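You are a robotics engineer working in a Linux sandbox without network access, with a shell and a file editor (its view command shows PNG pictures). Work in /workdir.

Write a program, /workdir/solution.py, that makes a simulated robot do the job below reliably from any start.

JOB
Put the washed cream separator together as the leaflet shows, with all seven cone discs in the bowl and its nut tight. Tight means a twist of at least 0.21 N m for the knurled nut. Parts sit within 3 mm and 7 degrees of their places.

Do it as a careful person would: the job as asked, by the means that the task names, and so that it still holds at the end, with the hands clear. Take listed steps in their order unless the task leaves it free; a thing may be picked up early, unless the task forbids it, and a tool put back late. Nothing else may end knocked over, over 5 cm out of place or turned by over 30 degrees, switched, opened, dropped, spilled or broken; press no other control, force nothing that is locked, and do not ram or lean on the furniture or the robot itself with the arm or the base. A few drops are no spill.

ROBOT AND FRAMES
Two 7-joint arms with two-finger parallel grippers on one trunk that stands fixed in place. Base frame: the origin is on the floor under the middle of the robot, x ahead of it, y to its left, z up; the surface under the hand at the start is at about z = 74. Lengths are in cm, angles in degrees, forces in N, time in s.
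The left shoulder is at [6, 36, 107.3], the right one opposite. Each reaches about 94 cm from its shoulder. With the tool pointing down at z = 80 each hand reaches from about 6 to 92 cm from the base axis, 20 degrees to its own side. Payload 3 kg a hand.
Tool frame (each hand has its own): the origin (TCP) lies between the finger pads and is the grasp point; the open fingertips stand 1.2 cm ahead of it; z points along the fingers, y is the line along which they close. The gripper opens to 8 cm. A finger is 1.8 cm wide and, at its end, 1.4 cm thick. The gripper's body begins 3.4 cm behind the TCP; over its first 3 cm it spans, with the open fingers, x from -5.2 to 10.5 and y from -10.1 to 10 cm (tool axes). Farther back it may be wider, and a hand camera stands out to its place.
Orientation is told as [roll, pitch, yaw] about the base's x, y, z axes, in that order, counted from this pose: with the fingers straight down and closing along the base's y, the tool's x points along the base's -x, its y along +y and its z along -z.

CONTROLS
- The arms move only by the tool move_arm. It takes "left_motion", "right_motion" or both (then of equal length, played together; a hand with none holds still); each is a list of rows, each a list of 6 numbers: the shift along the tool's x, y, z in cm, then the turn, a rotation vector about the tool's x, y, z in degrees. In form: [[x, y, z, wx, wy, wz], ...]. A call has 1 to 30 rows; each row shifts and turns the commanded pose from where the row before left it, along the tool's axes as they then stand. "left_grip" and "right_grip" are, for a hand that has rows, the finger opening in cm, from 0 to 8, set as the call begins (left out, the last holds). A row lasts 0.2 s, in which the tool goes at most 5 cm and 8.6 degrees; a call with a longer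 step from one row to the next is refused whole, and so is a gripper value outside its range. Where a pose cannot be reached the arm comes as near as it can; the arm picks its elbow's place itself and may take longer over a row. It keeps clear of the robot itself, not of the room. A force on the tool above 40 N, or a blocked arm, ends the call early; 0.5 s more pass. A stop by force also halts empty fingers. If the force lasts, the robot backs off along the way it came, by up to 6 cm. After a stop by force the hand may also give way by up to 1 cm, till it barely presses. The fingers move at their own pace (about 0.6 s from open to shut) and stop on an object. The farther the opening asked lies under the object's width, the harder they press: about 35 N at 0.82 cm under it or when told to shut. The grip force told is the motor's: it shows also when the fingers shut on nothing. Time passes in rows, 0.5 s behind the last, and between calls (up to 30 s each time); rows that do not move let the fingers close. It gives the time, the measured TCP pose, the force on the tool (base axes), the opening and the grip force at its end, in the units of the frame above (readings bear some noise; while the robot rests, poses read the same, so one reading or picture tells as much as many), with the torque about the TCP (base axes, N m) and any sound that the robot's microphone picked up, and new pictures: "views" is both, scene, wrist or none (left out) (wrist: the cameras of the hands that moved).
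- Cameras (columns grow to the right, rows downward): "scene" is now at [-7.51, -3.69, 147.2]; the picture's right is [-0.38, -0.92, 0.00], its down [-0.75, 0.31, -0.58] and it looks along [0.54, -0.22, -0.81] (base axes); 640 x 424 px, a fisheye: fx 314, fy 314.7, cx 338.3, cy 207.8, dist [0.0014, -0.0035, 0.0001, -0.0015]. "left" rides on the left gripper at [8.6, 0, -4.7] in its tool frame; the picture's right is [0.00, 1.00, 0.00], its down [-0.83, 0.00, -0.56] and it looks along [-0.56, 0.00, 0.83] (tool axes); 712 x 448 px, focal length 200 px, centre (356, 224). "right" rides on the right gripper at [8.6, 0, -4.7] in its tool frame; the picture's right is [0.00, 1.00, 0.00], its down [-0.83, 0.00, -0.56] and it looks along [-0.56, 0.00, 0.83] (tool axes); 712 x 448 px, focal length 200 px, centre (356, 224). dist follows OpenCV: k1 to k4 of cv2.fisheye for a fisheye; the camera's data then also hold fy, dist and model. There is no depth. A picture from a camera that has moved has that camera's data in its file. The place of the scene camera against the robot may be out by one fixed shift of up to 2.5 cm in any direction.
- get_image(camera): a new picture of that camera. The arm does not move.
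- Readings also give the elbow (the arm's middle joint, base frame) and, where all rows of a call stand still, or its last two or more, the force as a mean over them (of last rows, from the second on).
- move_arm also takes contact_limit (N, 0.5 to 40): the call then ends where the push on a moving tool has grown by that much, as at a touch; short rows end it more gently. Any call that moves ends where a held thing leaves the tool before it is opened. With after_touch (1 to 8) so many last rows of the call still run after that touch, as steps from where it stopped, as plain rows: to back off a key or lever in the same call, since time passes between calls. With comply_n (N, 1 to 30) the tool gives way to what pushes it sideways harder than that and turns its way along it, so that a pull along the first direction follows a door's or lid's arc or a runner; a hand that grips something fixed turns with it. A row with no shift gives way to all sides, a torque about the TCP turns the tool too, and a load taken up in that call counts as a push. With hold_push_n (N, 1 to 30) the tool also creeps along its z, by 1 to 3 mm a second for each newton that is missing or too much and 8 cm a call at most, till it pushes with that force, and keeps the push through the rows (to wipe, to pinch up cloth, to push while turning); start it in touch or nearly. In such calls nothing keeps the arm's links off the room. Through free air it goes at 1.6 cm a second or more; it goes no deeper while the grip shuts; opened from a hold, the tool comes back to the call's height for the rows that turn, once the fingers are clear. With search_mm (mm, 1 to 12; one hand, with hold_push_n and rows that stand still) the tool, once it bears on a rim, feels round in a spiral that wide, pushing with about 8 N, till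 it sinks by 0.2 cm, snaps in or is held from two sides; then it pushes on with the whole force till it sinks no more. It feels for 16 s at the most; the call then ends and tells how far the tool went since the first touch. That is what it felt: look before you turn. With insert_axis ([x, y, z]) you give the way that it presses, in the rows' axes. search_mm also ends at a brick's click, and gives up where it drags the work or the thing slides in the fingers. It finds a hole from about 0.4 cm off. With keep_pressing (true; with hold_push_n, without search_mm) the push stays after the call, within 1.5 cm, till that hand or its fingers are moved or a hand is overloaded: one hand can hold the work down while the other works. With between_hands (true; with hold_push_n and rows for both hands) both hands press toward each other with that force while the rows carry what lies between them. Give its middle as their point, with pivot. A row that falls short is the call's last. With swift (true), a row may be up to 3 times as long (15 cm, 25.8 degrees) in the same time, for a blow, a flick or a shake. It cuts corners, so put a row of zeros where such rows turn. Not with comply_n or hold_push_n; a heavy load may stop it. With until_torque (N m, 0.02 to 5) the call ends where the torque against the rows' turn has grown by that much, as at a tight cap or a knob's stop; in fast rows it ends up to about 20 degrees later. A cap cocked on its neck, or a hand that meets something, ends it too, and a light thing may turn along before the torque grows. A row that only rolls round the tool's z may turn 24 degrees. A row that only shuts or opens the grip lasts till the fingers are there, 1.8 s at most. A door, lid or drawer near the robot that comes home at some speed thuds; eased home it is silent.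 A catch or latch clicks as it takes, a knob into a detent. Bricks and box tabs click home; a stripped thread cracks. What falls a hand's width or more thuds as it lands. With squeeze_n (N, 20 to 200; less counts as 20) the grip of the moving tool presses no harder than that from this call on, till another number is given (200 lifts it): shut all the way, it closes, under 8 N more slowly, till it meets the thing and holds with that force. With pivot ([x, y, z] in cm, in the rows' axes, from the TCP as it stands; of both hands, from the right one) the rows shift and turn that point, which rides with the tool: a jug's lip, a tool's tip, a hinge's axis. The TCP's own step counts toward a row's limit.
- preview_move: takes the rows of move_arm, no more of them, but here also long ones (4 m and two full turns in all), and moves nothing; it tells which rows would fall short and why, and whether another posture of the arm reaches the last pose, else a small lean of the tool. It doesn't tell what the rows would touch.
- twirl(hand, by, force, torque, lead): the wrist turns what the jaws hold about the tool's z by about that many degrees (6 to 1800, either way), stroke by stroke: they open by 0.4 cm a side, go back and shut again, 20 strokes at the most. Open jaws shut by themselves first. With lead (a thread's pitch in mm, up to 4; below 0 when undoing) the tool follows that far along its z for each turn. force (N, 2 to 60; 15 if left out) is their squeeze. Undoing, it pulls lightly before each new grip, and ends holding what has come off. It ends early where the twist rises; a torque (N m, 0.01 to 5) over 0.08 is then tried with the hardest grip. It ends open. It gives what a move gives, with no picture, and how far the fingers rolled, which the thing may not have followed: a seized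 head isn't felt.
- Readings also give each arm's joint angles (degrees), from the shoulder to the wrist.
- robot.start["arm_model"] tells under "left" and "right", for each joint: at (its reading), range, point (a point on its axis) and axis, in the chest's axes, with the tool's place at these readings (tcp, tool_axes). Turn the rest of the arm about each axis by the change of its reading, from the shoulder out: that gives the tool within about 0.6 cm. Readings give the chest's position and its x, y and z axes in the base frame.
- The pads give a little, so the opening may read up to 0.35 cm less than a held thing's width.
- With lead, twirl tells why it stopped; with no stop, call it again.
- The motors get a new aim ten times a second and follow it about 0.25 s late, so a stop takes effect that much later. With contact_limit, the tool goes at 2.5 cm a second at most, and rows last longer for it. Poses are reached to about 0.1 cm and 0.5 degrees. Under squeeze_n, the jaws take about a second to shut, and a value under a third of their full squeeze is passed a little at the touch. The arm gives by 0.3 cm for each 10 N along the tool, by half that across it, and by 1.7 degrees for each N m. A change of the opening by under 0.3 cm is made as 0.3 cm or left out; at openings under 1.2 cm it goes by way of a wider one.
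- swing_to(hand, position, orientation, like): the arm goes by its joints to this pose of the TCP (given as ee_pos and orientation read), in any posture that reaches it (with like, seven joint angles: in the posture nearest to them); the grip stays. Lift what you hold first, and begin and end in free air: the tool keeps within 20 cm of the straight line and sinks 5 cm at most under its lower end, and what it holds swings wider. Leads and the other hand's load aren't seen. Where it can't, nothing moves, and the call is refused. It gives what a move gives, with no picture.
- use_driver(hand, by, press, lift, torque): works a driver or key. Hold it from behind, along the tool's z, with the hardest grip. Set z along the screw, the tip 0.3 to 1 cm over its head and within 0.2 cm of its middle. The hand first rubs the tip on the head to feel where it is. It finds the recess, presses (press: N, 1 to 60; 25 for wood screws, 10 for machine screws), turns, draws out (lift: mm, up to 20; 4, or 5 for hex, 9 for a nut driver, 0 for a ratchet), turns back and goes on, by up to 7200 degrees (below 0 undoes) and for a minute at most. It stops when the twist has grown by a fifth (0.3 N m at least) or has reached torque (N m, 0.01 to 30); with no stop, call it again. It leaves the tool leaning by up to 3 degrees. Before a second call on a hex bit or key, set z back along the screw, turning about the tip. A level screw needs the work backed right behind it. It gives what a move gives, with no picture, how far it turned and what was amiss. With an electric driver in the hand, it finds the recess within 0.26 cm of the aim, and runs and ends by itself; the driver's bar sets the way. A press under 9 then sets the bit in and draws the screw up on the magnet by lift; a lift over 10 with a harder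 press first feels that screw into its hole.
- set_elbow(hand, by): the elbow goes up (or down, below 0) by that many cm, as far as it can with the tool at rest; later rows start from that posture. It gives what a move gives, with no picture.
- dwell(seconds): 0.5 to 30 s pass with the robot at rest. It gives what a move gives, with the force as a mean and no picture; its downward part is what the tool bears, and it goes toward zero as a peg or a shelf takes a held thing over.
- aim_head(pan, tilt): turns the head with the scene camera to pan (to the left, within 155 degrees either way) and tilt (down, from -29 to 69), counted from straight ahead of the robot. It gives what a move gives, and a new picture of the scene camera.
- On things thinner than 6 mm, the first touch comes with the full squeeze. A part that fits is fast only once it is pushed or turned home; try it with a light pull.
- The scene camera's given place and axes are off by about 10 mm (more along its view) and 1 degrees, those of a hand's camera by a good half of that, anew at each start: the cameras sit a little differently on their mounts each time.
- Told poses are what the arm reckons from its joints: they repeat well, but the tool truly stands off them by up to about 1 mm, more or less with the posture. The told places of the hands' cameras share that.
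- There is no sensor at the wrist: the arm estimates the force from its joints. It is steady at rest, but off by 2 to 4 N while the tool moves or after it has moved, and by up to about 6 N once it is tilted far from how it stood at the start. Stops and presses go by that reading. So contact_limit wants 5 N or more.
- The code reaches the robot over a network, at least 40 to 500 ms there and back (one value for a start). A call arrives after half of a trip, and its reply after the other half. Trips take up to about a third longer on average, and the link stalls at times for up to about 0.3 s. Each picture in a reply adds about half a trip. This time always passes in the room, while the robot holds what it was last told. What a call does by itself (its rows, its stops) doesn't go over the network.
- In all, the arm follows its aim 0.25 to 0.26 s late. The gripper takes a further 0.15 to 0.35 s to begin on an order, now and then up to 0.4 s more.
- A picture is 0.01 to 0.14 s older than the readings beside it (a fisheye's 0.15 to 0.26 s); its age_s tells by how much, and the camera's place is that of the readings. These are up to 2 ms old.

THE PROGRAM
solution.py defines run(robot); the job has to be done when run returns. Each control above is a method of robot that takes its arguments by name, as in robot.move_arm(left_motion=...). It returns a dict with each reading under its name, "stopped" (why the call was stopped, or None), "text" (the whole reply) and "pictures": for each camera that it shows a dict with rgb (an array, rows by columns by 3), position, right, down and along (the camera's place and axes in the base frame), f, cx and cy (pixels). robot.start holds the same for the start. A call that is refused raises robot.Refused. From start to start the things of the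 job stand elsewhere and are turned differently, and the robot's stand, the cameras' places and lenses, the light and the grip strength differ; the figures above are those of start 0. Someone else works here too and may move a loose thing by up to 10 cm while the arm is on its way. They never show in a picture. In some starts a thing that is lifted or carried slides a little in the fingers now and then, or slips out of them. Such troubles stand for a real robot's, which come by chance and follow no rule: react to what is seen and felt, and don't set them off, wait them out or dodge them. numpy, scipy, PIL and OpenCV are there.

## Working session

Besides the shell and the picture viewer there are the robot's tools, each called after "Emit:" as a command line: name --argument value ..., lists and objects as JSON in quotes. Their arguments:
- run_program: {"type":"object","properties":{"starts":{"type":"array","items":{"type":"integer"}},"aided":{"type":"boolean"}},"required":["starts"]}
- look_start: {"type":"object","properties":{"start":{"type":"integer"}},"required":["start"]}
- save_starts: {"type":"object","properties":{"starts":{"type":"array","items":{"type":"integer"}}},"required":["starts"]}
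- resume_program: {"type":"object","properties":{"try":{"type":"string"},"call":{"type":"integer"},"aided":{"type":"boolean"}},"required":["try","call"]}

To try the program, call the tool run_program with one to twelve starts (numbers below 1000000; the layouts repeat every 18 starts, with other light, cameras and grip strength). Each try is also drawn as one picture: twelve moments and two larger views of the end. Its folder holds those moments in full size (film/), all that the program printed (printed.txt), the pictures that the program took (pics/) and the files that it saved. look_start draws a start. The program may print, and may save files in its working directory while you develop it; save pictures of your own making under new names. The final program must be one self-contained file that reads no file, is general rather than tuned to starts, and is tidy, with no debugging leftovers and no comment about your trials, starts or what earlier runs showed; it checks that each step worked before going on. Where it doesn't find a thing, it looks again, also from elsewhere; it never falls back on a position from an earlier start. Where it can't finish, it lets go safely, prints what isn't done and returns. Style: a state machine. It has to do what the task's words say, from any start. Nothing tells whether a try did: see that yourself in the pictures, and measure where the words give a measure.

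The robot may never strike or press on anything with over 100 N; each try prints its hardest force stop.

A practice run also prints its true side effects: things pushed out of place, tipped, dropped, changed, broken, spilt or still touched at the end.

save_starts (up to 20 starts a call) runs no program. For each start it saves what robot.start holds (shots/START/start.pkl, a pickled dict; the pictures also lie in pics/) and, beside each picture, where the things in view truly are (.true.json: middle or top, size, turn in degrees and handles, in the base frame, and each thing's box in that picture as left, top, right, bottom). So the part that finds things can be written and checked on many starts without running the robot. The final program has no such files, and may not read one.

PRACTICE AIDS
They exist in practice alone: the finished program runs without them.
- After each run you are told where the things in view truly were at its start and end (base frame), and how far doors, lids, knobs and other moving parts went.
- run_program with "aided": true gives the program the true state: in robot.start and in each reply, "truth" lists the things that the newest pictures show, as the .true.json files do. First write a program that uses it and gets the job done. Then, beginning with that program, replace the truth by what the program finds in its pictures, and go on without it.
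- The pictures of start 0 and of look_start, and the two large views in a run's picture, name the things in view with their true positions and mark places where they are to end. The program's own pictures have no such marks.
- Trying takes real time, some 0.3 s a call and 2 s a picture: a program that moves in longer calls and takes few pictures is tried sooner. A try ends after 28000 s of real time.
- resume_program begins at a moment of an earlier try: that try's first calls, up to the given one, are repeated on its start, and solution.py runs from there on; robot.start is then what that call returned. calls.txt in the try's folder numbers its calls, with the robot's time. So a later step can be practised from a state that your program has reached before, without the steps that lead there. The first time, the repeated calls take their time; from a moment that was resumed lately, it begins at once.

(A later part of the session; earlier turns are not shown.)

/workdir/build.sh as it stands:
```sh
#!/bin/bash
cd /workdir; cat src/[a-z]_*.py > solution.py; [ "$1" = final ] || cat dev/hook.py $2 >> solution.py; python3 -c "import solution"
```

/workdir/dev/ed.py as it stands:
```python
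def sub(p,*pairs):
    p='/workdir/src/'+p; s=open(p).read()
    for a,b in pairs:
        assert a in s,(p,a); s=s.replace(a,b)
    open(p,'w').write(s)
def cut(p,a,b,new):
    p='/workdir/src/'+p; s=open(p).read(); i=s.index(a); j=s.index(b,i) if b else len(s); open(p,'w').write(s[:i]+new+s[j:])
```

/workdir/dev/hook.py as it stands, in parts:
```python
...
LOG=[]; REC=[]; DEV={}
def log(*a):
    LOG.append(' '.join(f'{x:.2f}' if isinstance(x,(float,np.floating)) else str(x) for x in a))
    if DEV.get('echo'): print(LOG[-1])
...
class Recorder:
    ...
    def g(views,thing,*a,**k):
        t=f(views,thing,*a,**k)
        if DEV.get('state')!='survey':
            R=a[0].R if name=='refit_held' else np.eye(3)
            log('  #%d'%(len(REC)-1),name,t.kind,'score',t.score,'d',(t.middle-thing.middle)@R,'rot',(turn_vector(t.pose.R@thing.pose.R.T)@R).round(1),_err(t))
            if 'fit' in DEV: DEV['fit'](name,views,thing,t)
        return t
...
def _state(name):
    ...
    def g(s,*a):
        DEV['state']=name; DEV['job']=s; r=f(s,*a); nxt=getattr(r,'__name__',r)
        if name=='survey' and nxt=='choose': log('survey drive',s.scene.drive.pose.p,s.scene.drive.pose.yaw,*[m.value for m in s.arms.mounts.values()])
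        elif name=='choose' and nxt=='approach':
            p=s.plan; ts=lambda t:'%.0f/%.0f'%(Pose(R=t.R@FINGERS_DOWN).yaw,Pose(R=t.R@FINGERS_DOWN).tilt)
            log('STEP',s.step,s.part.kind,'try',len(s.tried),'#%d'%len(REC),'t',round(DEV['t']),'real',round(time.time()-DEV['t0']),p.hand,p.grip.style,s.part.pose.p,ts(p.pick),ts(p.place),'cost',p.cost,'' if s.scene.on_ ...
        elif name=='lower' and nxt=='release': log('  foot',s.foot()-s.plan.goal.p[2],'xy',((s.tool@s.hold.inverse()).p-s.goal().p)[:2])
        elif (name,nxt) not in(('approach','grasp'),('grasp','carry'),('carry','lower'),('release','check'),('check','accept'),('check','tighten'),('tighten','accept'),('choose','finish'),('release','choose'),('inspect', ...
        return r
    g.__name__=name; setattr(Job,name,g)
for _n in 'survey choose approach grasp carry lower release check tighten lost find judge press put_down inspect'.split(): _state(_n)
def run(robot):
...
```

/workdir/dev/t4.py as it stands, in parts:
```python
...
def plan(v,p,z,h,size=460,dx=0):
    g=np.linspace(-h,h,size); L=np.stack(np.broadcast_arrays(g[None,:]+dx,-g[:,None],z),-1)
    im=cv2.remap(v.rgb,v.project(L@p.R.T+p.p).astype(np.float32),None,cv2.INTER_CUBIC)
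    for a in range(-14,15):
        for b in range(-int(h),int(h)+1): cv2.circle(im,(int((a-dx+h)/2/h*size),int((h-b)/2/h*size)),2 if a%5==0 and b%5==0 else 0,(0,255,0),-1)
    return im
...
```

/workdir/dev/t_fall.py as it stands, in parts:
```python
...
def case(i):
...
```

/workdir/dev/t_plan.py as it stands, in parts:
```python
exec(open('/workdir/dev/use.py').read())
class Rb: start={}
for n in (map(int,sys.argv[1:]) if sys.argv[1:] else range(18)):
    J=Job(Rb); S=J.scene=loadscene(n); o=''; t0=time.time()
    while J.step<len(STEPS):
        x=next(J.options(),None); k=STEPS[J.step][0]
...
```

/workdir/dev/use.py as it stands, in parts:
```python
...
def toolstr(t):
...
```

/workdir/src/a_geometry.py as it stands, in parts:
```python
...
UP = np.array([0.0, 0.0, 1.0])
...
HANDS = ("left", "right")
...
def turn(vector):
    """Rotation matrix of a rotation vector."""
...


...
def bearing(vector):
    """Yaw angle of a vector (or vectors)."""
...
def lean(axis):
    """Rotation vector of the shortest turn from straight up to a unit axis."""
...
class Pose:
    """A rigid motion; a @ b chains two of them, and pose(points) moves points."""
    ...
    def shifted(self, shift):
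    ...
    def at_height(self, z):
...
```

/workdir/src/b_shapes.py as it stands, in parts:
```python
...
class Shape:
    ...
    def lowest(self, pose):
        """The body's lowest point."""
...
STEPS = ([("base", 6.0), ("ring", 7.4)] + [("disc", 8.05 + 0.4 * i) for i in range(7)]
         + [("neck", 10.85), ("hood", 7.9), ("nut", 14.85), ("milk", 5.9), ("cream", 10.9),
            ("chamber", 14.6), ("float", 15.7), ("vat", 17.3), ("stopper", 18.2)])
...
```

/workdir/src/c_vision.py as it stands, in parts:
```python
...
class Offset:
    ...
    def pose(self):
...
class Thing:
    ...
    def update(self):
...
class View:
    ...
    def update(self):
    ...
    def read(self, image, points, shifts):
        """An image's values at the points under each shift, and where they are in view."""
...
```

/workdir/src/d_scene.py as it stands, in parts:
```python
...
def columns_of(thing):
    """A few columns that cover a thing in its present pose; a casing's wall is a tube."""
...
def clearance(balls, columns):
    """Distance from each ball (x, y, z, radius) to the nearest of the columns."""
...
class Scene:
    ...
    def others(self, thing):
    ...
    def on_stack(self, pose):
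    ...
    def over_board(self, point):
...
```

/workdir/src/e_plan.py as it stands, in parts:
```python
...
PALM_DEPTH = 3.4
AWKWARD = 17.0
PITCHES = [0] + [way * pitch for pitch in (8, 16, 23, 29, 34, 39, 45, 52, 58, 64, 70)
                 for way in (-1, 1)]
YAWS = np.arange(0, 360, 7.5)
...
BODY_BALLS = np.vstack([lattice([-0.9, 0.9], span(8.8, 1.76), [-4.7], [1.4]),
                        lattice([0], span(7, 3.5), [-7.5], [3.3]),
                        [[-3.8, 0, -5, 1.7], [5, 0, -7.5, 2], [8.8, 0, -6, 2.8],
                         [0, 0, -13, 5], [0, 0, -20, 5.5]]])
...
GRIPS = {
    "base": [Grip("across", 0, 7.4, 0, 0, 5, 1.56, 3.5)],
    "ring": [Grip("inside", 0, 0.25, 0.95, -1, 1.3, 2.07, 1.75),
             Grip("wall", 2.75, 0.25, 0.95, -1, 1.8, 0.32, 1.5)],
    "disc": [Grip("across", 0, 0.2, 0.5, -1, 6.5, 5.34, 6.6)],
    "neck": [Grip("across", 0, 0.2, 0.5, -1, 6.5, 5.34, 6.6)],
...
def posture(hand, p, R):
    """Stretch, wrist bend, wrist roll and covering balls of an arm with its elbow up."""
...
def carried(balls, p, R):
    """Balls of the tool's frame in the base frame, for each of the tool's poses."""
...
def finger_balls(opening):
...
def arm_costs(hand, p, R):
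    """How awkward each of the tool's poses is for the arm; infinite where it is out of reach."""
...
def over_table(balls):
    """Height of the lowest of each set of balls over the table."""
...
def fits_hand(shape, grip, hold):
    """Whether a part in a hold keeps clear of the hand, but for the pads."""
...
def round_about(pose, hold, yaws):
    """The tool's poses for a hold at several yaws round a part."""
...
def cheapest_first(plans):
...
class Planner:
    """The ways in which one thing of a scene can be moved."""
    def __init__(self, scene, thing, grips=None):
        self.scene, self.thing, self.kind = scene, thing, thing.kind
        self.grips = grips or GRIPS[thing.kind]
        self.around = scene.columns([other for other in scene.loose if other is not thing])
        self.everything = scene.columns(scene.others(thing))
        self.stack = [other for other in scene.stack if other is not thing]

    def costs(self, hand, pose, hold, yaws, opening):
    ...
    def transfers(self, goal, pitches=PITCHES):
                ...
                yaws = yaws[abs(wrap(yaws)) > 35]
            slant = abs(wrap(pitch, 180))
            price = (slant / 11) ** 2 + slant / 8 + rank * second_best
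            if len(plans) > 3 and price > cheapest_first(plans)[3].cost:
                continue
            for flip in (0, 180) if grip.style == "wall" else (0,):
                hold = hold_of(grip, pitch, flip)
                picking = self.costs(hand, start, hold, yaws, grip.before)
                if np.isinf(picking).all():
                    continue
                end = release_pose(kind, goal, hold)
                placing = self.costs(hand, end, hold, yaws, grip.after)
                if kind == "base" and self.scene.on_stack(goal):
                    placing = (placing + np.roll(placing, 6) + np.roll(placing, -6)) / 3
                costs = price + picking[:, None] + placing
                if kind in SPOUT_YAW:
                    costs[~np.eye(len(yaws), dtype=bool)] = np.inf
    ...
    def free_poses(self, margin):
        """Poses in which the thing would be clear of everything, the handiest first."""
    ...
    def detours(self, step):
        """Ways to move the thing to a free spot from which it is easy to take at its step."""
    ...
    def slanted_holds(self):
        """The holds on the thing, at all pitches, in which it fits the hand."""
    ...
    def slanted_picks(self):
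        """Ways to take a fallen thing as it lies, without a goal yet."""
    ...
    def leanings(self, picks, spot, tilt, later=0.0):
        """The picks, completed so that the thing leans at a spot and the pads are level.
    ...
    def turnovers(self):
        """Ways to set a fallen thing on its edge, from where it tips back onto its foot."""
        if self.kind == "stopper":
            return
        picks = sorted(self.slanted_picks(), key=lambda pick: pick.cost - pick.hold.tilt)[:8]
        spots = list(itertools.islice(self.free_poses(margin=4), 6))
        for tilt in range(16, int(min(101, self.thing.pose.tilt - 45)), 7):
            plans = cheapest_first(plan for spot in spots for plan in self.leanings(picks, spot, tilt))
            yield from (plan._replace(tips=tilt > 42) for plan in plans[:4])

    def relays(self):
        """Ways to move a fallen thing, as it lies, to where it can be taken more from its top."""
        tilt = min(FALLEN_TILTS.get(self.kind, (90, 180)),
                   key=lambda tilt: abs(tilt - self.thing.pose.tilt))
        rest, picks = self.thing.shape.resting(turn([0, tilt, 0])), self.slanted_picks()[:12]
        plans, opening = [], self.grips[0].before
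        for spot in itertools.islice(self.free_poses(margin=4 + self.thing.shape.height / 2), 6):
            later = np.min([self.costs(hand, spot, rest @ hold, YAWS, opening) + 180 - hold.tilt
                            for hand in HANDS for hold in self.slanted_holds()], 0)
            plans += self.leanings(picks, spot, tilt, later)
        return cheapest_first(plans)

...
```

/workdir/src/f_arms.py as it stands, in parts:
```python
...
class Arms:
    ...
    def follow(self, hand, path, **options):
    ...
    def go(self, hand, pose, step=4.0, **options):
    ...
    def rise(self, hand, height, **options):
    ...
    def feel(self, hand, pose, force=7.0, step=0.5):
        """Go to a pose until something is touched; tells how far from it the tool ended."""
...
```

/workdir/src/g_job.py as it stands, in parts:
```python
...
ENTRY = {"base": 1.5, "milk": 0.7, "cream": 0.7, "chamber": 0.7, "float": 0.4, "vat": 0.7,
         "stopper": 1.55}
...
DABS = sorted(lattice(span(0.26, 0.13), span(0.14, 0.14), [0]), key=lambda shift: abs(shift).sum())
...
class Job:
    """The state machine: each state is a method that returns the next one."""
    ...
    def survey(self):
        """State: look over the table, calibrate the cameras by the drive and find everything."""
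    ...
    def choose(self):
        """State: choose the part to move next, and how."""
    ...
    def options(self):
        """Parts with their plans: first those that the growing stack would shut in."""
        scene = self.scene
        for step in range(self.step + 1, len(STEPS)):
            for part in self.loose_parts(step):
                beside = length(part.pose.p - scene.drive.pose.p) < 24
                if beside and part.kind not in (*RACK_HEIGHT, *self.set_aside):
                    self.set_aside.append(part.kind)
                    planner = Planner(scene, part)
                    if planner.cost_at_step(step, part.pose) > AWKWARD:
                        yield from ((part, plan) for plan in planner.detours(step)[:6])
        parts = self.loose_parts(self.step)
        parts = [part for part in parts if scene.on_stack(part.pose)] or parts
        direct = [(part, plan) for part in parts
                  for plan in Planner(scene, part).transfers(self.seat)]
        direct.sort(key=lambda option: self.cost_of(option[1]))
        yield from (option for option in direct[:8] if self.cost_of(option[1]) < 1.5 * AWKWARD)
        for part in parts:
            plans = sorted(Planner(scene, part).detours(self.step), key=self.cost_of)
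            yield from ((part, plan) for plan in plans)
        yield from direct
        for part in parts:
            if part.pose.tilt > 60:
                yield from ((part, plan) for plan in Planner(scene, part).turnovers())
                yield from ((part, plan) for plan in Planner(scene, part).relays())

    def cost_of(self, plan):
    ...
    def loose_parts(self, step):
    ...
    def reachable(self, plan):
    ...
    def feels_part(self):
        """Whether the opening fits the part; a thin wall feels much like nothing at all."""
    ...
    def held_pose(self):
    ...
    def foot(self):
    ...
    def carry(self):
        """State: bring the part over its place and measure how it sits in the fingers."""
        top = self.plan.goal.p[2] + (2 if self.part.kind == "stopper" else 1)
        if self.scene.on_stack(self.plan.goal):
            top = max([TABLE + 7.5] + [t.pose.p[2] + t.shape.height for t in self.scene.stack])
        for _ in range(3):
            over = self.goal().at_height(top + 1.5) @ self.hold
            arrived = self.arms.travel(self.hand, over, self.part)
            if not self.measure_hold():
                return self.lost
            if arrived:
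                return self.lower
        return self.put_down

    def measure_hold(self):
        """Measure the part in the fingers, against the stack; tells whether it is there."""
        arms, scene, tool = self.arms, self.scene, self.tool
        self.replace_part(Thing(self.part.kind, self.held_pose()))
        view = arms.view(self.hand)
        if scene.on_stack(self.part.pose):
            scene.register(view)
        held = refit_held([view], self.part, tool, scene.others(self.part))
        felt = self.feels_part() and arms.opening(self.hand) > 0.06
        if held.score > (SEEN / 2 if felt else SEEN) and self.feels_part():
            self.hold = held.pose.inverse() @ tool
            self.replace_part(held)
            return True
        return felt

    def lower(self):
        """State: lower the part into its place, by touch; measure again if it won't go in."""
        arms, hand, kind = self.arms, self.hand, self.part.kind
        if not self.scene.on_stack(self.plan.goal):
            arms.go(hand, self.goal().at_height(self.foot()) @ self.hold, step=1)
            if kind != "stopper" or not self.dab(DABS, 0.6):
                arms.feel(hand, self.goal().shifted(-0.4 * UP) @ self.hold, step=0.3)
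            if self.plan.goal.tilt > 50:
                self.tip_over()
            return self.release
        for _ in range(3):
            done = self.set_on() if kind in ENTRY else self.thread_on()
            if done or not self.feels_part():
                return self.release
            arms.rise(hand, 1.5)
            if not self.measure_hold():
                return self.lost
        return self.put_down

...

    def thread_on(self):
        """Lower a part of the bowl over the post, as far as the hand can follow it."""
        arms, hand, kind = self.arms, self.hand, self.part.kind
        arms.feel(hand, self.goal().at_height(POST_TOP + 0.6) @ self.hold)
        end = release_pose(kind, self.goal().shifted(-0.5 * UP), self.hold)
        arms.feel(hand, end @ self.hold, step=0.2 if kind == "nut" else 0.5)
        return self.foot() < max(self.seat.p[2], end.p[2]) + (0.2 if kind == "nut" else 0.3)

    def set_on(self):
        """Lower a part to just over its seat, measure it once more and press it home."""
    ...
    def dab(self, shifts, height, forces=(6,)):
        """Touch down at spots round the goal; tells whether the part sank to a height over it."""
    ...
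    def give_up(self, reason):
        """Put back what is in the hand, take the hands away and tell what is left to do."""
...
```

```bash
cd /workdir && cat > /tmp/d.py <<'EOF'
import sys; __name__='x'
exec(open('/workdir/dev/t_fall.py').read())
for i in range(N):
    J,S,p=case(i); t=[t for t in S.loose if t.kind==kind][0]; P=Planner(S,t); pk=P.slanted_picks(); g=GRIPS[kind][0]
    q=p([0,0,g.height]); 
    print(i,'grip pt',q,'board',S.over_board(q),'head %.0f'%bearing(p.R[:,2]),'picks',len(pk),[round(180-x.hold.tilt) for x in pk[:6]],'spots',len(list(itertools.islice(P.free_poses(4),6))),len(list(itertools.islice(P.free_poses(4+t.shape.height/2),6))),'relays',len(P.relays()))
EOF
export OMP_NUM_THREADS=1; python3 /tmp/d.py base 108 8; python3 /tmp/d.py stopper 90 10;  python3 /tmp/d.py hood 90 9 | tail -3
```

```text
0 grip pt [77.58 -3.24 75.26] board False head 139 picks 0 [] spots 6 2 relays 0
1 grip pt [46.07 -2.83 75.26] board False head -80 picks 0 [] spots 6 1 relays 0
2 grip pt [54.05 -8.07 75.26] board False head 4 picks 20 [100, 100, 96, 104, 108, 112] spots 6 3 relays 6
3 grip pt [61.49  3.82 75.26] board False head 120 picks 0 [] spots 4 0 relays 0
4 grip pt [87.22 23.78 75.26] board False head -110 picks 0 [] spots 6 0 relays 0
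5 grip pt [80.24 14.09 75.26] board False head 57 picks 0 [] spots 6 1 relays 0
6 grip pt [91.35  5.86 75.26] board False head -46 picks 0 [] spots 6 2 relays 0
7 grip pt [ 80.05 -15.44  75.26] board False head -9 picks 0 [] spots 6 0 relays 0
0 grip pt [77.89 18.2  75.85] board True head 128 picks 11 [76, 72, 80, 84, 68, 88] spots 6 6 relays 10
1 grip pt [73.21 34.4  75.85] board False head 94 picks 34 [116, 56, 52, 112, 60, 108] spots 6 6 relays 12
2 grip pt [75.43 22.99 75.85] board True head 4 picks 0 [] spots 6 6 relays 0
3 grip pt [49.72 29.07 75.85] board True head -59 picks 0 [] spots 6 6 relays 0
4 grip pt [76.84 25.1  74.85] board False head -110 picks 29 [76, 108, 80, 104, 112, 100] spots 6 6 relays 10
5 grip pt [70.84 35.38 74.85] board False head 57 picks 29 [64, 68, 72, 76, 80, 84] spots 6 6 relays 12
6 grip pt [91.02 23.31 74.85] board False head 104 picks 0 [] spots 6 6 relays 0
7 grip pt [77.16 20.24 75.85] board True head -9 picks 0 [] spots 6 6 relays 0
8 grip pt [62.43 27.32 75.85] board True head -166 picks 0 [] spots 6 6 relays 0
9 grip pt [80.21  0.57 75.85] board True head -170 picks 0 [] spots 6 6 relays 0
6 grip pt [100.83  40.17  77.19] board False head 104 picks 0 [] spots 6 4 relays 0
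7 grip pt [73.11 42.17 77.19] board False head 135 picks 33 [100, 96, 92, 88, 48, 84] spots 6 3 relays 6
8 grip pt [93.84  9.6  77.19] board False head 68 picks 0 [] spots 6 6 relays 0
```

```bash
cd /workdir && cat > /tmp/d.py <<'EOF'
import sys; __name__='x'
exec(open('/workdir/dev/t_fall.py').read())
for i in range(N):
    J,S,p=case(i); t=[t for t in S.loose if t.kind==kind][0]; P=Planner(S,t); pk=P.slanted_picks(); g=GRIPS[kind][0]
    if pk: continue
    best=None
    for hand,hold in itertools.product(HANDS,P.slanted_holds()):
        pp,R=round_about(p,hold,YAWS); ac=arm_costs(hand,pp,R)+arm_costs(hand,pp+10*UP,R); ok=np.isfinite(ac)&(R[:,2,2]<-.3)
        if not ok.any(): continue
        pp,R=pp[ok],R[ok]; body=np.hstack([carried(BODY_BALLS,pp,R),posture(hand,pp,R)[3]]); F=carried(finger_balls(g.before),pp,R)
        G={'boards':S.boards,'pegs':S.pegs,'furn':S.furniture,**{o.kind+str(j):columns_of(o) for j,o in enumerate(S.others(t))}}
        M={'B:'+k:clearance(body,c).min(1)-.3 for k,c in G.items()}; M.update({'F:'+k:clearance(F,c).min(1)-.05 for k,c in G.items()}); M['B:table']=over_table(body)-.3; M['F:table']=over_table(F)+.75
        A=np.array(list(M.values())); j=A.min(0).argmax()
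        if not best or A[:,j].min()>best[0]: best=(A[:,j].min(),{k:round(float(v[j]),1) for k,v in M.items() if v[j]<0},toolstr(Pose(pp[j],R[j])))
    print(i,p([0,0,g.height]),best and best[1:])
EOF
export OMP_NUM_THREADS=1; python3 /tmp/d.py base 108 18; python3 /tmp/d.py stopper 90 18
```

```text
0 [77.58 -3.24 75.26] ({'B:boards': -0.0, 'B:drive0': -0.2, 'F:table': -0.4}, '-44/24')
1 [46.07 -2.83 75.26] ({'B:drive0': -0.2, 'F:drive0': -0.3, 'F:table': -0.3}, '-86/19')
3 [61.49  3.82 75.26] ({'B:drive0': -0.2, 'F:table': -0.1}, '115/15')
4 [87.22 23.78 75.26] ({'F:table': -0.1}, '-112/24')
5 [80.24 14.09 75.26] ({'F:boards': -0.8}, '56/8')
6 [91.35  5.86 75.26] None
7 [ 80.05 -15.44  75.26] ({'B:drive0': -0.1, 'B:milk16': -0.3, 'F:milk16': -0.7, 'F:table': -0.4}, '-2/20')
8 [90.84 37.18 75.26] ({'F:table': -0.6}, '70/24')
9 [ 80.69 -32.93  75.26] ({'F:table': -0.5}, '-144/23')
10 [ 61.42 -15.43  75.26] ({'B:drive0': -0.1, 'B:milk16': -0.1}, '-104/8')
11 [75.32 12.61 76.26] ({'B:drive0': -0.4, 'F:boards': -0.2}, '-64/5')
14 [69.9  17.25 75.26] ({'B:boards': -0.3, 'B:stopper9': -1.3, 'F:hood16': -1.3, 'B:table': -1.1, 'F:table': -1.0}, '24/34')
15 [69.26 -8.67 75.26] ({'B:furn': -0.2, 'F:table': -0.0}, '-79/14')
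16 [62.25  8.14 76.26] ({'F:boards': -0.2}, '-162/3')
2 [75.43 22.99 75.85] ({'F:boards': -1.0, 'F:pegs': -1.0}, '-179/35')
3 [49.72 29.07 75.85] ({'F:boards': -0.2}, '-59/2')
6 [91.02 23.31 74.85] ({'B:boards': -1.3, 'B:pegs': -1.5, 'B:table': -0.3, 'F:table': -0.7}, '99/33')
7 [77.16 20.24 75.85] ({'F:boards': -0.3}, '-9/2')
8 [62.43 27.32 75.85] ({'F:boards': -0.3, 'F:pegs': -1.0}, '-166/2')
9 [80.21  0.57 75.85] ({'F:boards': -0.5}, '-170/14')
14 [59.71 23.02 74.85] ({'B:pegs': -0.1, 'F:boards': -0.2, 'F:table': -0.1}, '40/14')
17 [63.39 17.76 75.85] ({'F:boards': -0.4}, '-146/4')
```

```bash
cd /workdir && cat > /tmp/e.py <<'EOF'
exec(open('/workdir/dev/ed.py').read())
sub('e_plan.py',('''        self.grips = grips or GRIPS[thing.kind]
''','''        self.grips = grips or GRIPS[thing.kind]
        if thing.pose.tilt > FALLEN:
            self.grips = [grip._replace(depth=max(grip.depth, 0.65), before=grip.width + 1.15)
                          for grip in self.grips]
'''),('''AWKWARD = 17.0
''','''AWKWARD = 17.0
FALLEN = 60.0
'''),('''self.free_poses(margin=4 + self.thing.shape.height / 2), 6)''','''self.free_poses(margin=4), 6)'''))
sub('g_job.py',('part.pose.tilt > 60','part.pose.tilt > FALLEN'))
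EOF
python3 /tmp/e.py && ./build.sh; sed -i 's/g=GRIPS\[kind\]\[0\]/g=P.grips[0]/' /tmp/d.py
export OMP_NUM_THREADS=1; ( (for a in "base 108" "nut 90"; do timeout 250 python3 dev/t_fall.py $a 18; done; python3 /tmp/d.py base 108 18) > /tmp/h1.txt 2>&1 & (for a in "stopper 90" "neck 135"; do timeout 250 python3 dev/t_fall.py $a 18; done;  python3 /tmp/d.py stopper 90 18) > /tmp/h2.txt 2>&1; wait); cat /tmp/h1.txt /tmp/h2.txt
```

```text
base 108.0 fail 3 of 18 1s each 0:16(14)>ok 1:30(14)>ok 2:16(17)>ok 3:16(10)>ok 4:23(15)>ok 5:108(114)>16(5)>ok 6:NONE 7:NONE 8:37(18)>ok 9:37(27)>ok 10:108(103)>16(1)>ok 11:37(26)>ok 12:0(49)>ok 13:16(7)>ok 14:NONE 15:16(16)>ok 16:16(18)>ok 17:16(7)>ok
nut 90.0 fail 3 of 18 2s each 0:ok36 1:ok26 2:44(16)>ok 3:ok26 4:ok26 5:ok27 6:NONE 7:ok26 8:ok55 9:90(74)>ok26 10:ok41 11:ok37 12:30(21)>ok 13:NONE 14:ok26 15:ok31 16:NONE 17:44(16)>ok
6 [91.35  5.86 75.26] None
7 [ 80.05 -15.44  75.26] ({'B:drive0': -0.3, 'F:milk16': -0.4, 'B:table': -0.1}, '5/32')
14 [69.9  17.25 75.26] ({'F:hood16': -0.2}, '-161/26')
stopper 90.0 fail 4 of 18 2s each 0:90(77)>0(54)>ok 1:ok22 2:NONE 3:0(75)>ok 4:0(40)>ok 5:0(31)>ok 6:NONE 7:90(79)>0(48)>ok 8:NONE 9:NONE 10:0(49)>ok 11:90(78)>0(36)>ok 12:90(76)>0(35)>ok 13:0(44)>ok 14:90(75)>0(31)>ok 15:0(36)>ok 16:0(30)>ok 17:90(79)>0(30)>ok
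neck 135.0 fail 0 of 18 1s each 0:58(25)>ok 1:58(12)>ok 2:58(11)>ok 3:58(16)>ok 4:51(9)>ok 5:51(7)>ok 6:58(10)>ok 7:72(9)>ok 8:51(18)>ok 9:51(15)>ok 10:58(18)>ok 11:ok55 12:72(10)>ok 13:51(8)>ok 14:51(8)>ok 15:58(16)>ok 16:58(12)>ok 17:58(20)>ok
2 [75.43 22.99 75.85] ({'F:boards': -0.7, 'F:pegs': -0.7}, '-179/28')
6 [91.02 23.31 74.85] ({'B:boards': -1.1, 'B:pegs': -1.0, 'B:table': -0.1, 'F:table': -0.1}, '98/36')
8 [62.43 27.32 75.85] ({'B:boards': -0.4, 'B:pegs': -0.6, 'F:boards': -0.4, 'F:pegs': -0.9}, '-169/50')
9 [80.21  0.57 75.85] ({'F:boards': -0.0}, '-170/14')
```

```bash
cd /workdir && export OMP_NUM_THREADS=1; (python3 dev/t_plan.py > /tmp/p_before.txt 2>&1 &) ; sleep 3; cat > /tmp/e.py <<'EOF'
exec(open('/workdir/dev/ed.py').read())
sub('e_plan.py',('''                if np.isinf(picking).all():''','''                if np.isinf(picking).all() or not fits_hand(self.thing.shape, grip, hold):'''))
sub('g_job.py',('''        yield from direct
        for part in parts:
            if part.pose.tilt > FALLEN:
                yield from ((part, plan) for plan in Planner(scene, part).turnovers())
                yield from ((part, plan) for plan in Planner(scene, part).relays())
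''','''        fallen = [part for part in parts if part.pose.tilt > FALLEN]
        yield from ((part, plan) for part in fallen for plan in Planner(scene, part).turnovers())
        yield from direct
        yield from ((part, plan) for part in fallen for plan in Planner(scene, part).relays())
'''),('''        view = arms.view(self.hand)
        if scene.on_stack(self.part.pose):''','''        if self.plan.tips:
            return self.feels_part()
        view = arms.view(self.hand)
        if scene.on_stack(self.part.pose):'''),('''            if arrived:
                return self.lower
''','''            if arrived:
                return self.lower if self.scene.on_stack(self.plan.goal) else self.set_by
'''))
cut('g_job.py','''    def lower(self):''','''    def thread_on(''','''    def set_by(self):
        """State: lower the part onto a spot beside the stack."""
        arms, hand, goal = self.arms, self.hand, self.goal()
        arms.go(hand, goal.at_height(self.foot()) @ self.hold, step=1)
        if self.plan.goal is not self.scene.holder or not self.dab(DABS, 0.6):
            arms.feel(hand, goal.shifted(-0.4 * UP) @ self.hold, step=0.3)
        if self.plan.tips:
            self.tip_over()
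        return self.release

    def tip_over(self):
        """Press the part's edge on the table and swing it over that edge, between the pads."""
        tool, pose = self.tool, self.held_pose()
        edge = self.part.shape.lowest(pose)
        axis = -np.sign(tool.R[:, 1] @ lean(pose.R[:, 2])) * tool.R[:, 1]
        ahead, path = self.plan.grip.depth * UP, []
        for angle in np.linspace(0, pose.tilt - 40, 25):
            pinch = edge + turn(angle * axis) @ (tool(ahead) - edge) - 0.18 * UP
            path.append(Pose(pinch, turn(-angle / 3 * axis) @ tool.R) @ Pose(-ahead))
        self.arms.follow(self.hand, path, contact_limit=22)

    def lower(self):
        """State: lower the part into its place, by touch; measure again if it won't go in."""
        for _ in range(3):
            done = self.set_on() if self.part.kind in ENTRY else self.thread_on()
            if done or not self.feels_part():
                return self.release
            self.arms.rise(self.hand, 1.5)
            if not self.measure_hold():
                return self.lost
        return self.put_down

''')
EOF
python3 /tmp/e.py && sed -i "s/'survey choose approach grasp carry lower /'survey choose approach grasp carry set_by lower /; s/elif name=='lower' and/elif name in('lower','set_by') and/; s/('carry','lower'),/('carry','lower'),('carry','set_by'),/" dev/hook.py && cat > dev/x_fall.py <<'EOF'
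# experiment: lay parts over on purpose, then recover them until they stand again
def _run(J):
    J.survey(); S=J.scene; K=[k for k,_ in STEPS]; res=[]; rng=np.random.default_rng(int(time.time()*1000)%10**6)
    def play(state,stop):
        while state and not stop(state): state=state()
    for kind in ['stopper','base','disc','hood','neck']:
        try:
            part=J.loose_parts(K.index(kind))[0]; P=Planner(S,part); J.tried=[]; plan=None
            picks=sorted(P.slanted_picks(),key=lambda p:p.cost+p.hold.tilt)[:12]
            spots=list(itertools.islice(P.free_poses(3.5),5))
            for tilt in (84,78,70,62):
                plans=cheapest_first(p for s in spots for p in P.leanings(picks,s,tilt))
                J.part=part; plan=next((p for p in plans[:4] if J.reachable(p)),None)
                if plan: break
            if not plan: res.append(kind+':cannot lay'); continue
            J.plan=plan; J.hand=plan.hand; log('LAY',kind,tilt,plan.goal.p)
            play(J.approach,lambda s:s.__name__=='choose'); seq=['%.0f'%J.part.pose.tilt]
            def options():
                part=[t for t in S.loose if t.kind==kind][-1]; P=Planner(S,part)
                for g in (lambda:sorted(P.detours(K.index(kind)),key=J.cost_of),P.turnovers,P.relays): yield from ((part,p) for p in g())
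            J.options=options
            while max(t.pose.tilt for t in S.loose if t.kind==kind)>10 and len(J.tried)<4:
                play(J.choose(),lambda s:s.__name__=='choose'); seq.append('(%.0f)%.0f'%(J.plan.goal.tilt,J.part.pose.tilt))
            res.append(kind+':'+'>'.join(seq))
        except GiveUp as e:
            log('  GIVEUP',e); res.append(str(e))
            if J.holding: J.give_up(e)
    print(res); LOG[:]=[l.replace('!!','>>') for l in LOG]
Job.run=_run
EOF
./build.sh dev dev/x_fall.py; python3 dev/t_plan.py > /tmp/p_after.txt 2>&1; sleep 10; diff <(sed -E 's/ [0-9]+$//' /tmp/p_before.txt) <(sed -E 's/ [0-9]+$//' /tmp/p_after.txt); wc -l /tmp/p_*.txt; grep -c NONE /tmp/p_after.txt
```

```text
  18 /tmp/p_after.txt
  18 /tmp/p_before.txt
  36 total
0
```

Emit:
run_program --starts '[0,1,3,4,5,10,13,16]' --aided true

```text
start 0: the program ran to its end; ended at 559 s after 284 calls; force stops 0; side effects: none; picture: runs/025_start0/film.png
truly, at the start (base frame, cm): bowl base middle [80.5, -8.8, 78.6], turned 111.0 degrees; rubber ring middle [77.5, 14.2, 76.1], turned -61.0 degrees; cone disc middle [64.1, 23.9, 77.0], turned -108.0 degrees; cone disc middle [61.8, 17.0, 77.0], turned -108.0 degrees; cone disc middle [59.5, 10.2, 77.0], turned -108.0 degrees; cone disc middle [57.3, 3.4, 77.0], turned -108.0 degrees; cone disc middle [56.8, 26.3, 77.0], turned -108.0 degrees; cone disc middle [54.6, 19.4, 77.0], turned -108.0 degrees; cone disc middle [52.3, 12.6, 77.0], turned -108.0 degrees; necked disc middle [50.1, 5.7, 77.4], turned -108.0 degrees; bowl hood middle [59.2, 36.0, 77.0], turned 12.0 degrees; milk spout middle [76.2, -28.6, 76.8], turned -152.0 degrees; cream spout middle [57.3, -28.6, 76.2], turned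 -104.0 degrees; float chamber middle [62.6, -48.4, 75.7], turned 15.0 degrees; float middle [44.6, -14.8, 74.8], turned -1.0 degrees; milk vat middle [83.7, -47.9, 77.1], turned -72.0 degrees
truly, at the end (base frame, cm): bowl base middle [71.9, -41.1, 78.6], turned 89.0 degrees; rubber ring middle [77.5, 14.2, 76.1], turned -61.0 degrees; cone disc middle [64.1, 23.9, 77.0], turned -108.0 degrees; cone disc middle [61.8, 17.0, 77.0], turned -108.0 degrees; cone disc middle [76.2, 44.9, 74.8], turned 114.0 degrees; cone disc middle [57.3, 3.4, 77.0], turned -108.0 degrees; cone disc middle [56.8, 26.3, 77.0], turned -108.0 degrees; cone disc middle [54.6, 19.4, 77.0], turned -108.0 degrees; cone disc middle [52.3, 12.6, 77.0], turned -108.0 degrees; necked disc middle [79.9, 34.8, 75.3], turned -8.0 degrees; bowl hood middle [70.1, 35.2, 77.0], turned -12.0 degrees; milk spout middle [76.2, -28.6, 76.8], turned -152.0 degrees; cream spout middle [57.3, -28.6, 76.2], turned -104.0 degrees; float chamber middle [62.6, -48.4, 75.7], turned 15.0 degrees; float middle [44.6, -14.8, 74.8], turned -1.0 degrees; milk vat middle [83.7, -47.9, 77.1], turned -72.0 degrees
['stopper:91>(0)0', 'base:0', 'disc:178>(93)6', 'hood:90>(0)0', 'neck:177>(86)1']
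MB 281 real 781 cpu 68 []

start 1: the program ran to its end; ended at 544 s after 272 calls; force stops 1, the hardest at 40 N; side effects: separator disc on the floor; picture: runs/025_start1/film.png
truly, at the start (base frame, cm): bowl base middle [45.5, -3.4, 78.6], turned 160.0 degrees; rubber ring middle [67.6, 22.8, 76.1], turned -99.0 degrees; cone disc middle [52.8, 32.0, 77.0], turned -89.0 degrees; cone disc middle [52.9, 24.8, 77.0], turned -89.0 degrees; cone disc middle [53.0, 17.6, 77.0], turned -89.0 degrees; cone disc middle [53.1, 10.4, 77.0], turned -89.0 degrees; cone disc middle [45.2, 31.9, 77.0], turned -89.0 degrees; cone disc middle [45.3, 24.7, 77.0], turned -89.0 degrees; cone disc middle [45.4, 17.5, 77.0], turned -89.0 degrees; necked disc middle [45.5, 10.3, 77.4], turned -89.0 degrees; bowl hood middle [63.7, 40.6, 77.0], turned -91.0 degrees; milk spout middle [62.7, -20.6, 76.8], turned -139.0 degrees; cream spout middle [48.4, -20.9, 76.2], turned -123.0 degrees; float chamber middle [57.7, -37.7, 75.7], turned 90.0 degrees; float middle [69.7, -2.1, 74.8], turned 68.0 degrees; milk vat middle [74.0, -42.3, 77.1], turned -112.0 degrees
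truly, at the end (base frame, cm): bowl base middle [55.0, -53.2, 78.6], turned -140.0 degrees; rubber ring middle [67.6, 22.9, 76.1], turned -99.0 degrees; cone disc middle [52.9, 31.9, 77.0], turned -89.0 degrees; cone disc middle [53.0, 24.7, 77.0], turned -89.0 degrees; cone disc middle [53.1, 17.6, 77.0], turned -89.0 degrees; cone disc middle [19.6, 15.1, 2.7], turned -87.0 degrees; cone disc middle [45.3, 31.8, 77.0], turned -89.0 degrees; cone disc middle [45.4, 24.6, 77.0], turned -89.0 degrees; cone disc middle [45.5, 17.4, 77.0], turned -89.0 degrees; necked disc middle [72.4, 50.4, 75.3], turned -37.0 degrees; bowl hood middle [63.7, 40.6, 77.0], turned -91.0 degrees; milk spout middle [62.7, -20.6, 76.8], turned -139.0 degrees; cream spout middle [48.4, -20.9, 76.2], turned -123.0 degrees; float chamber middle [57.7, -37.7, 75.7], turned 90.0 degrees; float middle [69.7, -2.1, 74.8], turned 68.0 degrees; milk vat middle [74.0, -42.3, 77.1], turned -112.0 degrees
Stopped: there is no free spot for the stopper. Not done: bowl base, rubber ring, cone disc, cone disc, cone disc, cone disc, cone disc, cone disc, cone disc, necked disc, bowl hood, knurled nut, milk spout, cream spout, float chamber, float, milk vat, stopper.
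['there is no free spot for the stopper', 'base:108>(16)0', 'there is no way to take the bowl base', 'hood:1', 'neck:178>(86)0']
MB 281 real 824 cpu 95 []

start 3: the program ran to its end; ended at 654 s after 336 calls; force stops 0; side effects: none; picture: runs/025_start3/film.png
truly, at the start (base frame, cm): bowl base middle [65.6, 2.8, 78.6], turned 129.0 degrees; rubber ring middle [63.7, 22.3, 76.1], turned -89.0 degrees; cone disc middle [47.5, 39.0, 77.0], turned -85.0 degrees; cone disc middle [48.1, 31.9, 77.0], turned -85.0 degrees; cone disc middle [48.7, 24.7, 77.0], turned -85.0 degrees; cone disc middle [49.3, 17.5, 77.0], turned -85.0 degrees; cone disc middle [39.9, 38.4, 77.0], turned -85.0 degrees; cone disc middle [40.5, 31.2, 77.0], turned -85.0 degrees; cone disc middle [41.1, 24.0, 77.0], turned -85.0 degrees; necked disc middle [41.8, 16.9, 77.4], turned -85.0 degrees; bowl hood middle [60.8, 39.3, 77.0], turned 86.0 degrees; milk spout middle [61.6, -15.1, 76.8], turned -73.0 degrees; cream spout middle [42.3, -26.1, 76.2], turned -91.0 degrees; float chamber middle [38.9, -43.8, 75.7], turned 48.0 degrees; float middle [32.0, -6.6, 74.8], turned 128.0 degrees; milk vat middle [59.3, -36.1, 77.1], turned 113.0 degrees
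truly, at the end (base frame, cm): bowl base middle [69.5, -1.0, 78.6], turned 128.0 degrees; rubber ring middle [63.7, 22.4, 76.1], turned -89.0 degrees; cone disc middle [47.5, 38.9, 77.0], turned -85.0 degrees; cone disc middle [48.1, 31.8, 77.0], turned -85.0 degrees; cone disc middle [48.8, 24.6, 77.0], turned -85.0 degrees; cone disc middle [49.4, 17.4, 77.0], turned -85.0 degrees; cone disc middle [39.9, 38.3, 77.0], turned -85.0 degrees; cone disc middle [40.6, 31.1, 77.0], turned -85.0 degrees; cone disc middle [41.2, 23.9, 77.0], turned -85.0 degrees; necked disc middle [55.5, 51.0, 75.3], turned -141.0 degrees; bowl hood middle [67.1, 43.9, 77.0], turned -27.0 degrees; milk spout middle [61.6, -15.1, 76.8], turned -73.0 degrees; cream spout middle [42.3, -26.1, 76.2], turned -91.0 degrees; float chamber middle [38.9, -43.8, 75.7], turned 48.0 degrees; float middle [32.0, -6.6, 74.8], turned 128.0 degrees; milk vat middle [59.3, -36.1, 77.1], turned 113.0 degrees
['stopper:0', 'base:cannot lay', 'the stopper is not to be found', 'hood:90>(0)0', 'neck:178>(93)0']
MB 287 real 914 cpu 108 []

start 4: the program ran to its end; ended at 485 s after 262 calls; force stops 0; side effects: none; picture: runs/025_start4/film.png
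truly, at the start (base frame, cm): bowl base middle [89.2, 16.4, 78.6], turned 88.0 degrees; rubber ring middle [78.7, 11.3, 76.1], turned -93.0 degrees; cone disc middle [63.3, 27.2, 77.0], turned -86.0 degrees; cone disc middle [63.8, 20.0, 77.0], turned -86.0 degrees; cone disc middle [64.3, 12.8, 77.0], turned -86.0 degrees; cone disc middle [64.8, 5.7, 77.0], turned -86.0 degrees; cone disc middle [55.7, 26.7, 77.0], turned -86.0 degrees; cone disc middle [56.2, 19.5, 77.0], turned -86.0 degrees; cone disc middle [56.7, 12.3, 77.0], turned -86.0 degrees; necked disc middle [57.2, 5.2, 77.4], turned -86.0 degrees; bowl hood middle [81.7, 30.7, 77.0], turned 152.0 degrees; milk spout middle [75.4, -25.4, 76.8], turned -92.0 degrees; cream spout middle [59.9, -33.1, 76.2], turned -71.0 degrees; float chamber middle [62.2, -60.7, 75.7], turned -135.0 degrees; float middle [78.0, -12.8, 74.8], turned 82.0 degrees; milk vat middle [83.7, -48.0, 77.1], turned 178.0 degrees
truly, at the end (base frame, cm): bowl base middle [70.6, 39.2, 78.6], turned 90.0 degrees; rubber ring middle [78.7, 11.2, 76.1], turned -93.0 degrees; cone disc middle [63.4, 27.0, 77.0], turned -86.0 degrees; cone disc middle [63.9, 19.8, 77.0], turned -86.0 degrees; cone disc middle [64.3, 12.7, 77.0], turned -86.0 degrees; cone disc middle [64.8, 5.5, 77.0], turned -86.0 degrees; cone disc middle [55.8, 26.5, 77.0], turned -86.0 degrees; cone disc middle [56.3, 19.3, 77.0], turned -86.0 degrees; cone disc middle [56.8, 12.2, 77.0], turned -86.0 degrees; necked disc middle [74.2, -63.5, 75.3], turned 3.0 degrees; bowl hood middle [81.7, 30.7, 77.0], turned 152.0 degrees; milk spout middle [75.4, -25.4, 76.8], turned -92.0 degrees; cream spout middle [59.9, -33.1, 76.2], turned -71.0 degrees; float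 chamber middle [62.2, -60.7, 75.7], turned -135.0 degrees; float middle [78.0, -12.8, 74.8], turned 82.0 degrees; milk vat middle [83.7, -48.0, 77.1], turned 178.0 degrees
['stopper:0', 'base:108>(16)0', 'disc:89', 'hood:0', 'neck:179>(86)0']
MB 281 real 690 cpu 66 []

start 5: the program ran to its end; ended at 422 s after 210 calls; force stops 0; side effects: none; picture: runs/025_start5/film.png
truly, at the start (base frame, cm): bowl base middle [83.5, 7.4, 78.6], turned -4.0 degrees; rubber ring middle [74.2, 21.7, 76.1], turned -89.0 degrees; cone disc middle [61.6, 33.2, 77.0], turned -87.0 degrees; cone disc middle [62.0, 26.1, 77.0], turned -87.0 degrees; cone disc middle [62.4, 18.9, 77.0], turned -87.0 degrees; cone disc middle [62.8, 11.7, 77.0], turned -87.0 degrees; cone disc middle [54.0, 32.8, 77.0], turned -87.0 degrees; cone disc middle [54.4, 25.6, 77.0], turned -87.0 degrees; cone disc middle [54.8, 18.4, 77.0], turned -87.0 degrees; necked disc middle [55.2, 11.3, 77.4], turned -87.0 degrees; bowl hood middle [83.0, 41.9, 77.0], turned -72.0 degrees; milk spout middle [77.5, -13.3, 76.8], turned -107.0 degrees; cream spout middle [59.2, -26.1, 76.2], turned 81.0 degrees; float chamber middle [55.9, -42.9, 75.7], turned 74.0 degrees; float middle [47.8, -25.7, 74.8], turned 161.0 degrees; milk vat middle [75.0, -34.8, 77.1], turned -3.0 degrees
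truly, at the end (base frame, cm): bowl base middle [53.6, 0.0, 78.6], turned -87.0 degrees; rubber ring middle [74.2, 21.6, 76.1], turned -89.0 degrees; cone disc middle [61.6, 33.2, 77.0], turned -87.0 degrees; cone disc middle [62.0, 26.1, 77.0], turned -87.0 degrees; cone disc middle [62.4, 18.9, 77.0], turned -87.0 degrees; cone disc middle [62.8, 11.7, 77.0], turned -87.0 degrees; cone disc middle [54.0, 32.8, 77.0], turned -87.0 degrees; cone disc middle [54.4, 25.6, 77.0], turned -87.0 degrees; cone disc middle [54.8, 18.4, 77.0], turned -87.0 degrees; necked disc middle [55.2, 11.3, 77.4], turned -87.0 degrees; bowl hood middle [73.9, 42.1, 77.0], turned -132.0 degrees; milk spout middle [77.5, -13.3, 76.8], turned -107.0 degrees; cream spout middle [59.2, -26.1, 76.2], turned 81.0 degrees; float chamber middle [55.9, -42.9, 75.7], turned 74.0 degrees; float middle [47.8, -25.7, 74.8], turned 161.0 degrees; milk vat middle [75.0, -34.8, 77.1], turned -3.0 degrees
['stopper:89>(0)0', 'base:109>(30)0', 'disc:0', 'hood:90>(0)0', 'neck:0']
MB 281 real 596 cpu 61 []

start 10: the program ran to its end; ended at 748 s after 436 calls; force stops 0; side effects: none; picture: runs/025_start10/film.png
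truly, at the start (base frame, cm): bowl base middle [66.6, -8.2, 78.6], turned -89.0 degrees; rubber ring middle [62.3, 18.6, 76.1], turned -95.0 degrees; cone disc middle [46.1, 29.2, 77.0], turned -90.0 degrees; cone disc middle [46.1, 22.0, 77.0], turned -90.0 degrees; cone disc middle [46.0, 14.8, 77.0], turned -90.0 degrees; cone disc middle [46.0, 7.6, 77.0], turned -90.0 degrees; cone disc middle [38.5, 29.3, 77.0], turned -90.0 degrees; cone disc middle [38.5, 22.1, 77.0], turned -90.0 degrees; cone disc middle [38.4, 14.9, 77.0], turned -90.0 degrees; necked disc middle [38.4, 7.7, 77.4], turned -90.0 degrees; bowl hood middle [50.5, 38.7, 77.0], turned 66.0 degrees; milk spout middle [66.1, -27.3, 76.8], turned -70.0 degrees; cream spout middle [45.3, -28.2, 76.2], turned -116.0 degrees; float chamber middle [34.7, -45.5, 75.7], turned -4.0 degrees; float middle [38.5, -11.1, 74.8], turned 87.0 degrees; milk vat middle [52.9, -49.1, 77.1], turned 152.0 degrees
truly, at the end (base frame, cm): bowl base middle [65.7, 1.1, 78.6], turned -123.0 degrees; rubber ring middle [62.5, 18.9, 76.1], turned -94.0 degrees; cone disc middle [47.6, 28.2, 77.0], turned -91.0 degrees; cone disc middle [47.5, 21.1, 77.0], turned -91.0 degrees; cone disc middle [47.4, 13.9, 77.0], turned -91.0 degrees; cone disc middle [47.3, 6.7, 77.0], turned -91.0 degrees; cone disc middle [40.0, 28.4, 77.0], turned -91.0 degrees; cone disc middle [39.9, 21.2, 77.0], turned -91.0 degrees; cone disc middle [39.8, 14.0, 77.0], turned -91.0 degrees; necked disc middle [52.8, 45.5, 75.7], turned 71.0 degrees; bowl hood middle [66.9, 39.2, 77.0], turned -158.0 degrees; milk spout middle [66.1, -27.3, 76.8], turned -70.0 degrees; cream spout middle [45.3, -28.2, 76.2], turned -116.0 degrees; float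 chamber middle [34.7, -45.5, 75.7], turned -4.0 degrees; float middle [38.5, -11.1, 74.8], turned 87.0 degrees; milk vat middle [52.9, -49.1, 77.1], turned 152.0 degrees
Stopped: there is no free spot for the necked disc. Not done: bowl base, rubber ring, cone disc, cone disc, cone disc, cone disc, cone disc, cone disc, cone disc, necked disc, bowl hood, knurled nut, milk spout, cream spout, float chamber, float, milk vat, stopper.
['stopper:0', 'base:110>(16)0', 'the stopper is not to be found', 'hood:90>(0)0', 'there is no free spot for the necked disc']
MB 291 real 1021 cpu 130 []

start 13: the program ran to its end; ended at 519 s after 272 calls; force stops 0; side effects: none; picture: runs/025_start13/film.png
truly, at the start (base frame, cm): bowl base middle [69.0, -6.3, 78.6], turned -28.0 degrees; rubber ring middle [59.2, 6.0, 76.1], turned -91.0 degrees; cone disc middle [49.3, 19.4, 77.0], turned -89.0 degrees; cone disc middle [49.5, 12.2, 77.0], turned -89.0 degrees; cone disc middle [49.6, 5.0, 77.0], turned -89.0 degrees; cone disc middle [49.8, -2.2, 77.0], turned -89.0 degrees; cone disc middle [41.7, 19.2, 77.0], turned -89.0 degrees; cone disc middle [41.9, 12.0, 77.0], turned -89.0 degrees; cone disc middle [42.0, 4.8, 77.0], turned -89.0 degrees; necked disc middle [42.2, -2.4, 77.4], turned -89.0 degrees; bowl hood middle [68.2, 19.9, 77.0], turned -77.0 degrees; milk spout middle [58.4, -26.4, 76.8], turned 81.0 degrees; cream spout middle [39.1, -44.9, 76.2], turned -178.0 degrees; float chamber middle [42.4, -59.7, 75.7], turned 118.0 degrees; float middle [41.3, -28.0, 74.8], turned -143.0 degrees; milk vat middle [61.6, -63.5, 77.1], turned -179.0 degrees
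truly, at the end (base frame, cm): bowl base middle [69.0, -6.3, 78.6], turned -28.0 degrees; rubber ring middle [59.0, 5.9, 76.1], turned -90.0 degrees; cone disc middle [49.3, 19.4, 77.0], turned -89.0 degrees; cone disc middle [49.5, 12.2, 77.0], turned -89.0 degrees; cone disc middle [49.6, 5.0, 77.0], turned -89.0 degrees; cone disc middle [64.4, 35.7, 74.8], turned -9.0 degrees; cone disc middle [41.7, 19.2, 77.0], turned -89.0 degrees; cone disc middle [41.9, 12.0, 77.0], turned -89.0 degrees; cone disc middle [42.0, 4.8, 77.0], turned -89.0 degrees; necked disc middle [56.8, 31.7, 75.3], turned -85.0 degrees; bowl hood middle [69.1, 22.9, 77.0], turned -95.0 degrees; milk spout middle [58.4, -26.4, 76.8], turned 81.0 degrees; cream spout middle [39.1, -44.9, 76.2], turned -178.0 degrees; float chamber middle [42.4, -59.7, 75.7], turned 118.0 degrees; float middle [41.3, -28.0, 74.8], turned -143.0 degrees; milk vat middle [61.6, -63.5, 77.1], turned -179.0 degrees
['stopper:89>(0)0', 'base:0', 'disc:177>(93)6', 'hood:90>(0)0', 'neck:178>(86)0']
MB 281 real 720 cpu 66 []

start 16: the program ran to its end; ended at 381 s after 210 calls; force stops 0; side effects: none; picture: runs/025_start16/film.png
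truly, at the start (base frame, cm): bowl base middle [73.6, 13.8, 78.7], turned -7.0 degrees; rubber ring middle [62.9, 15.5, 76.1], turned -93.0 degrees; cone disc middle [46.7, 26.6, 77.0], turned -72.0 degrees; cone disc middle [48.8, 19.7, 77.0], turned -72.0 degrees; cone disc middle [51.0, 12.9, 77.0], turned -72.0 degrees; cone disc middle [53.2, 6.0, 77.0], turned -72.0 degrees; cone disc middle [39.4, 24.3, 77.0], turned -72.0 degrees; cone disc middle [41.6, 17.4, 77.0], turned -72.0 degrees; cone disc middle [43.8, 10.6, 77.0], turned -72.0 degrees; necked disc middle [45.9, 3.7, 77.4], turned -72.0 degrees; bowl hood middle [73.6, 34.1, 77.0], turned -141.0 degrees; milk spout middle [57.0, -23.2, 76.8], turned -94.0 degrees; cream spout middle [43.5, -22.7, 76.2], turned -95.0 degrees; float chamber middle [41.4, -45.2, 75.7], turned 150.0 degrees; float middle [71.1, -3.6, 74.8], turned -20.0 degrees; milk vat middle [59.4, -44.5, 77.1], turned -81.0 degrees
truly, at the end (base frame, cm): bowl base middle [73.6, 13.8, 78.7], turned -7.0 degrees; rubber ring middle [62.9, 15.5, 76.1], turned -93.0 degrees; cone disc middle [46.7, 26.6, 77.0], turned -72.0 degrees; cone disc middle [48.8, 19.7, 77.0], turned -72.0 degrees; cone disc middle [51.0, 12.9, 77.0], turned -72.0 degrees; cone disc middle [53.2, 6.0, 77.0], turned -72.0 degrees; cone disc middle [39.4, 24.3, 77.0], turned -72.0 degrees; cone disc middle [41.6, 17.4, 77.0], turned -72.0 degrees; cone disc middle [43.8, 10.6, 77.0], turned -72.0 degrees; necked disc middle [53.2, 43.5, 75.3], turned -101.0 degrees; bowl hood middle [67.9, 37.2, 77.0], turned -150.0 degrees; milk spout middle [57.0, -23.2, 76.8], turned -94.0 degrees; cream spout middle [43.5, -22.7, 76.2], turned -95.0 degrees;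 float chamber middle [41.4, -45.2, 75.7], turned 150.0 degrees; float middle [71.1, -3.6, 74.8], turned -20.0 degrees; milk vat middle [59.4, -44.5, 77.1], turned -81.0 degrees
['stopper:89>(0)0', 'base:6', 'disc:cannot lay', 'hood:90>(0)0', 'neck:177>(86)1']
MB 281 real 562 cpu 58 []
```

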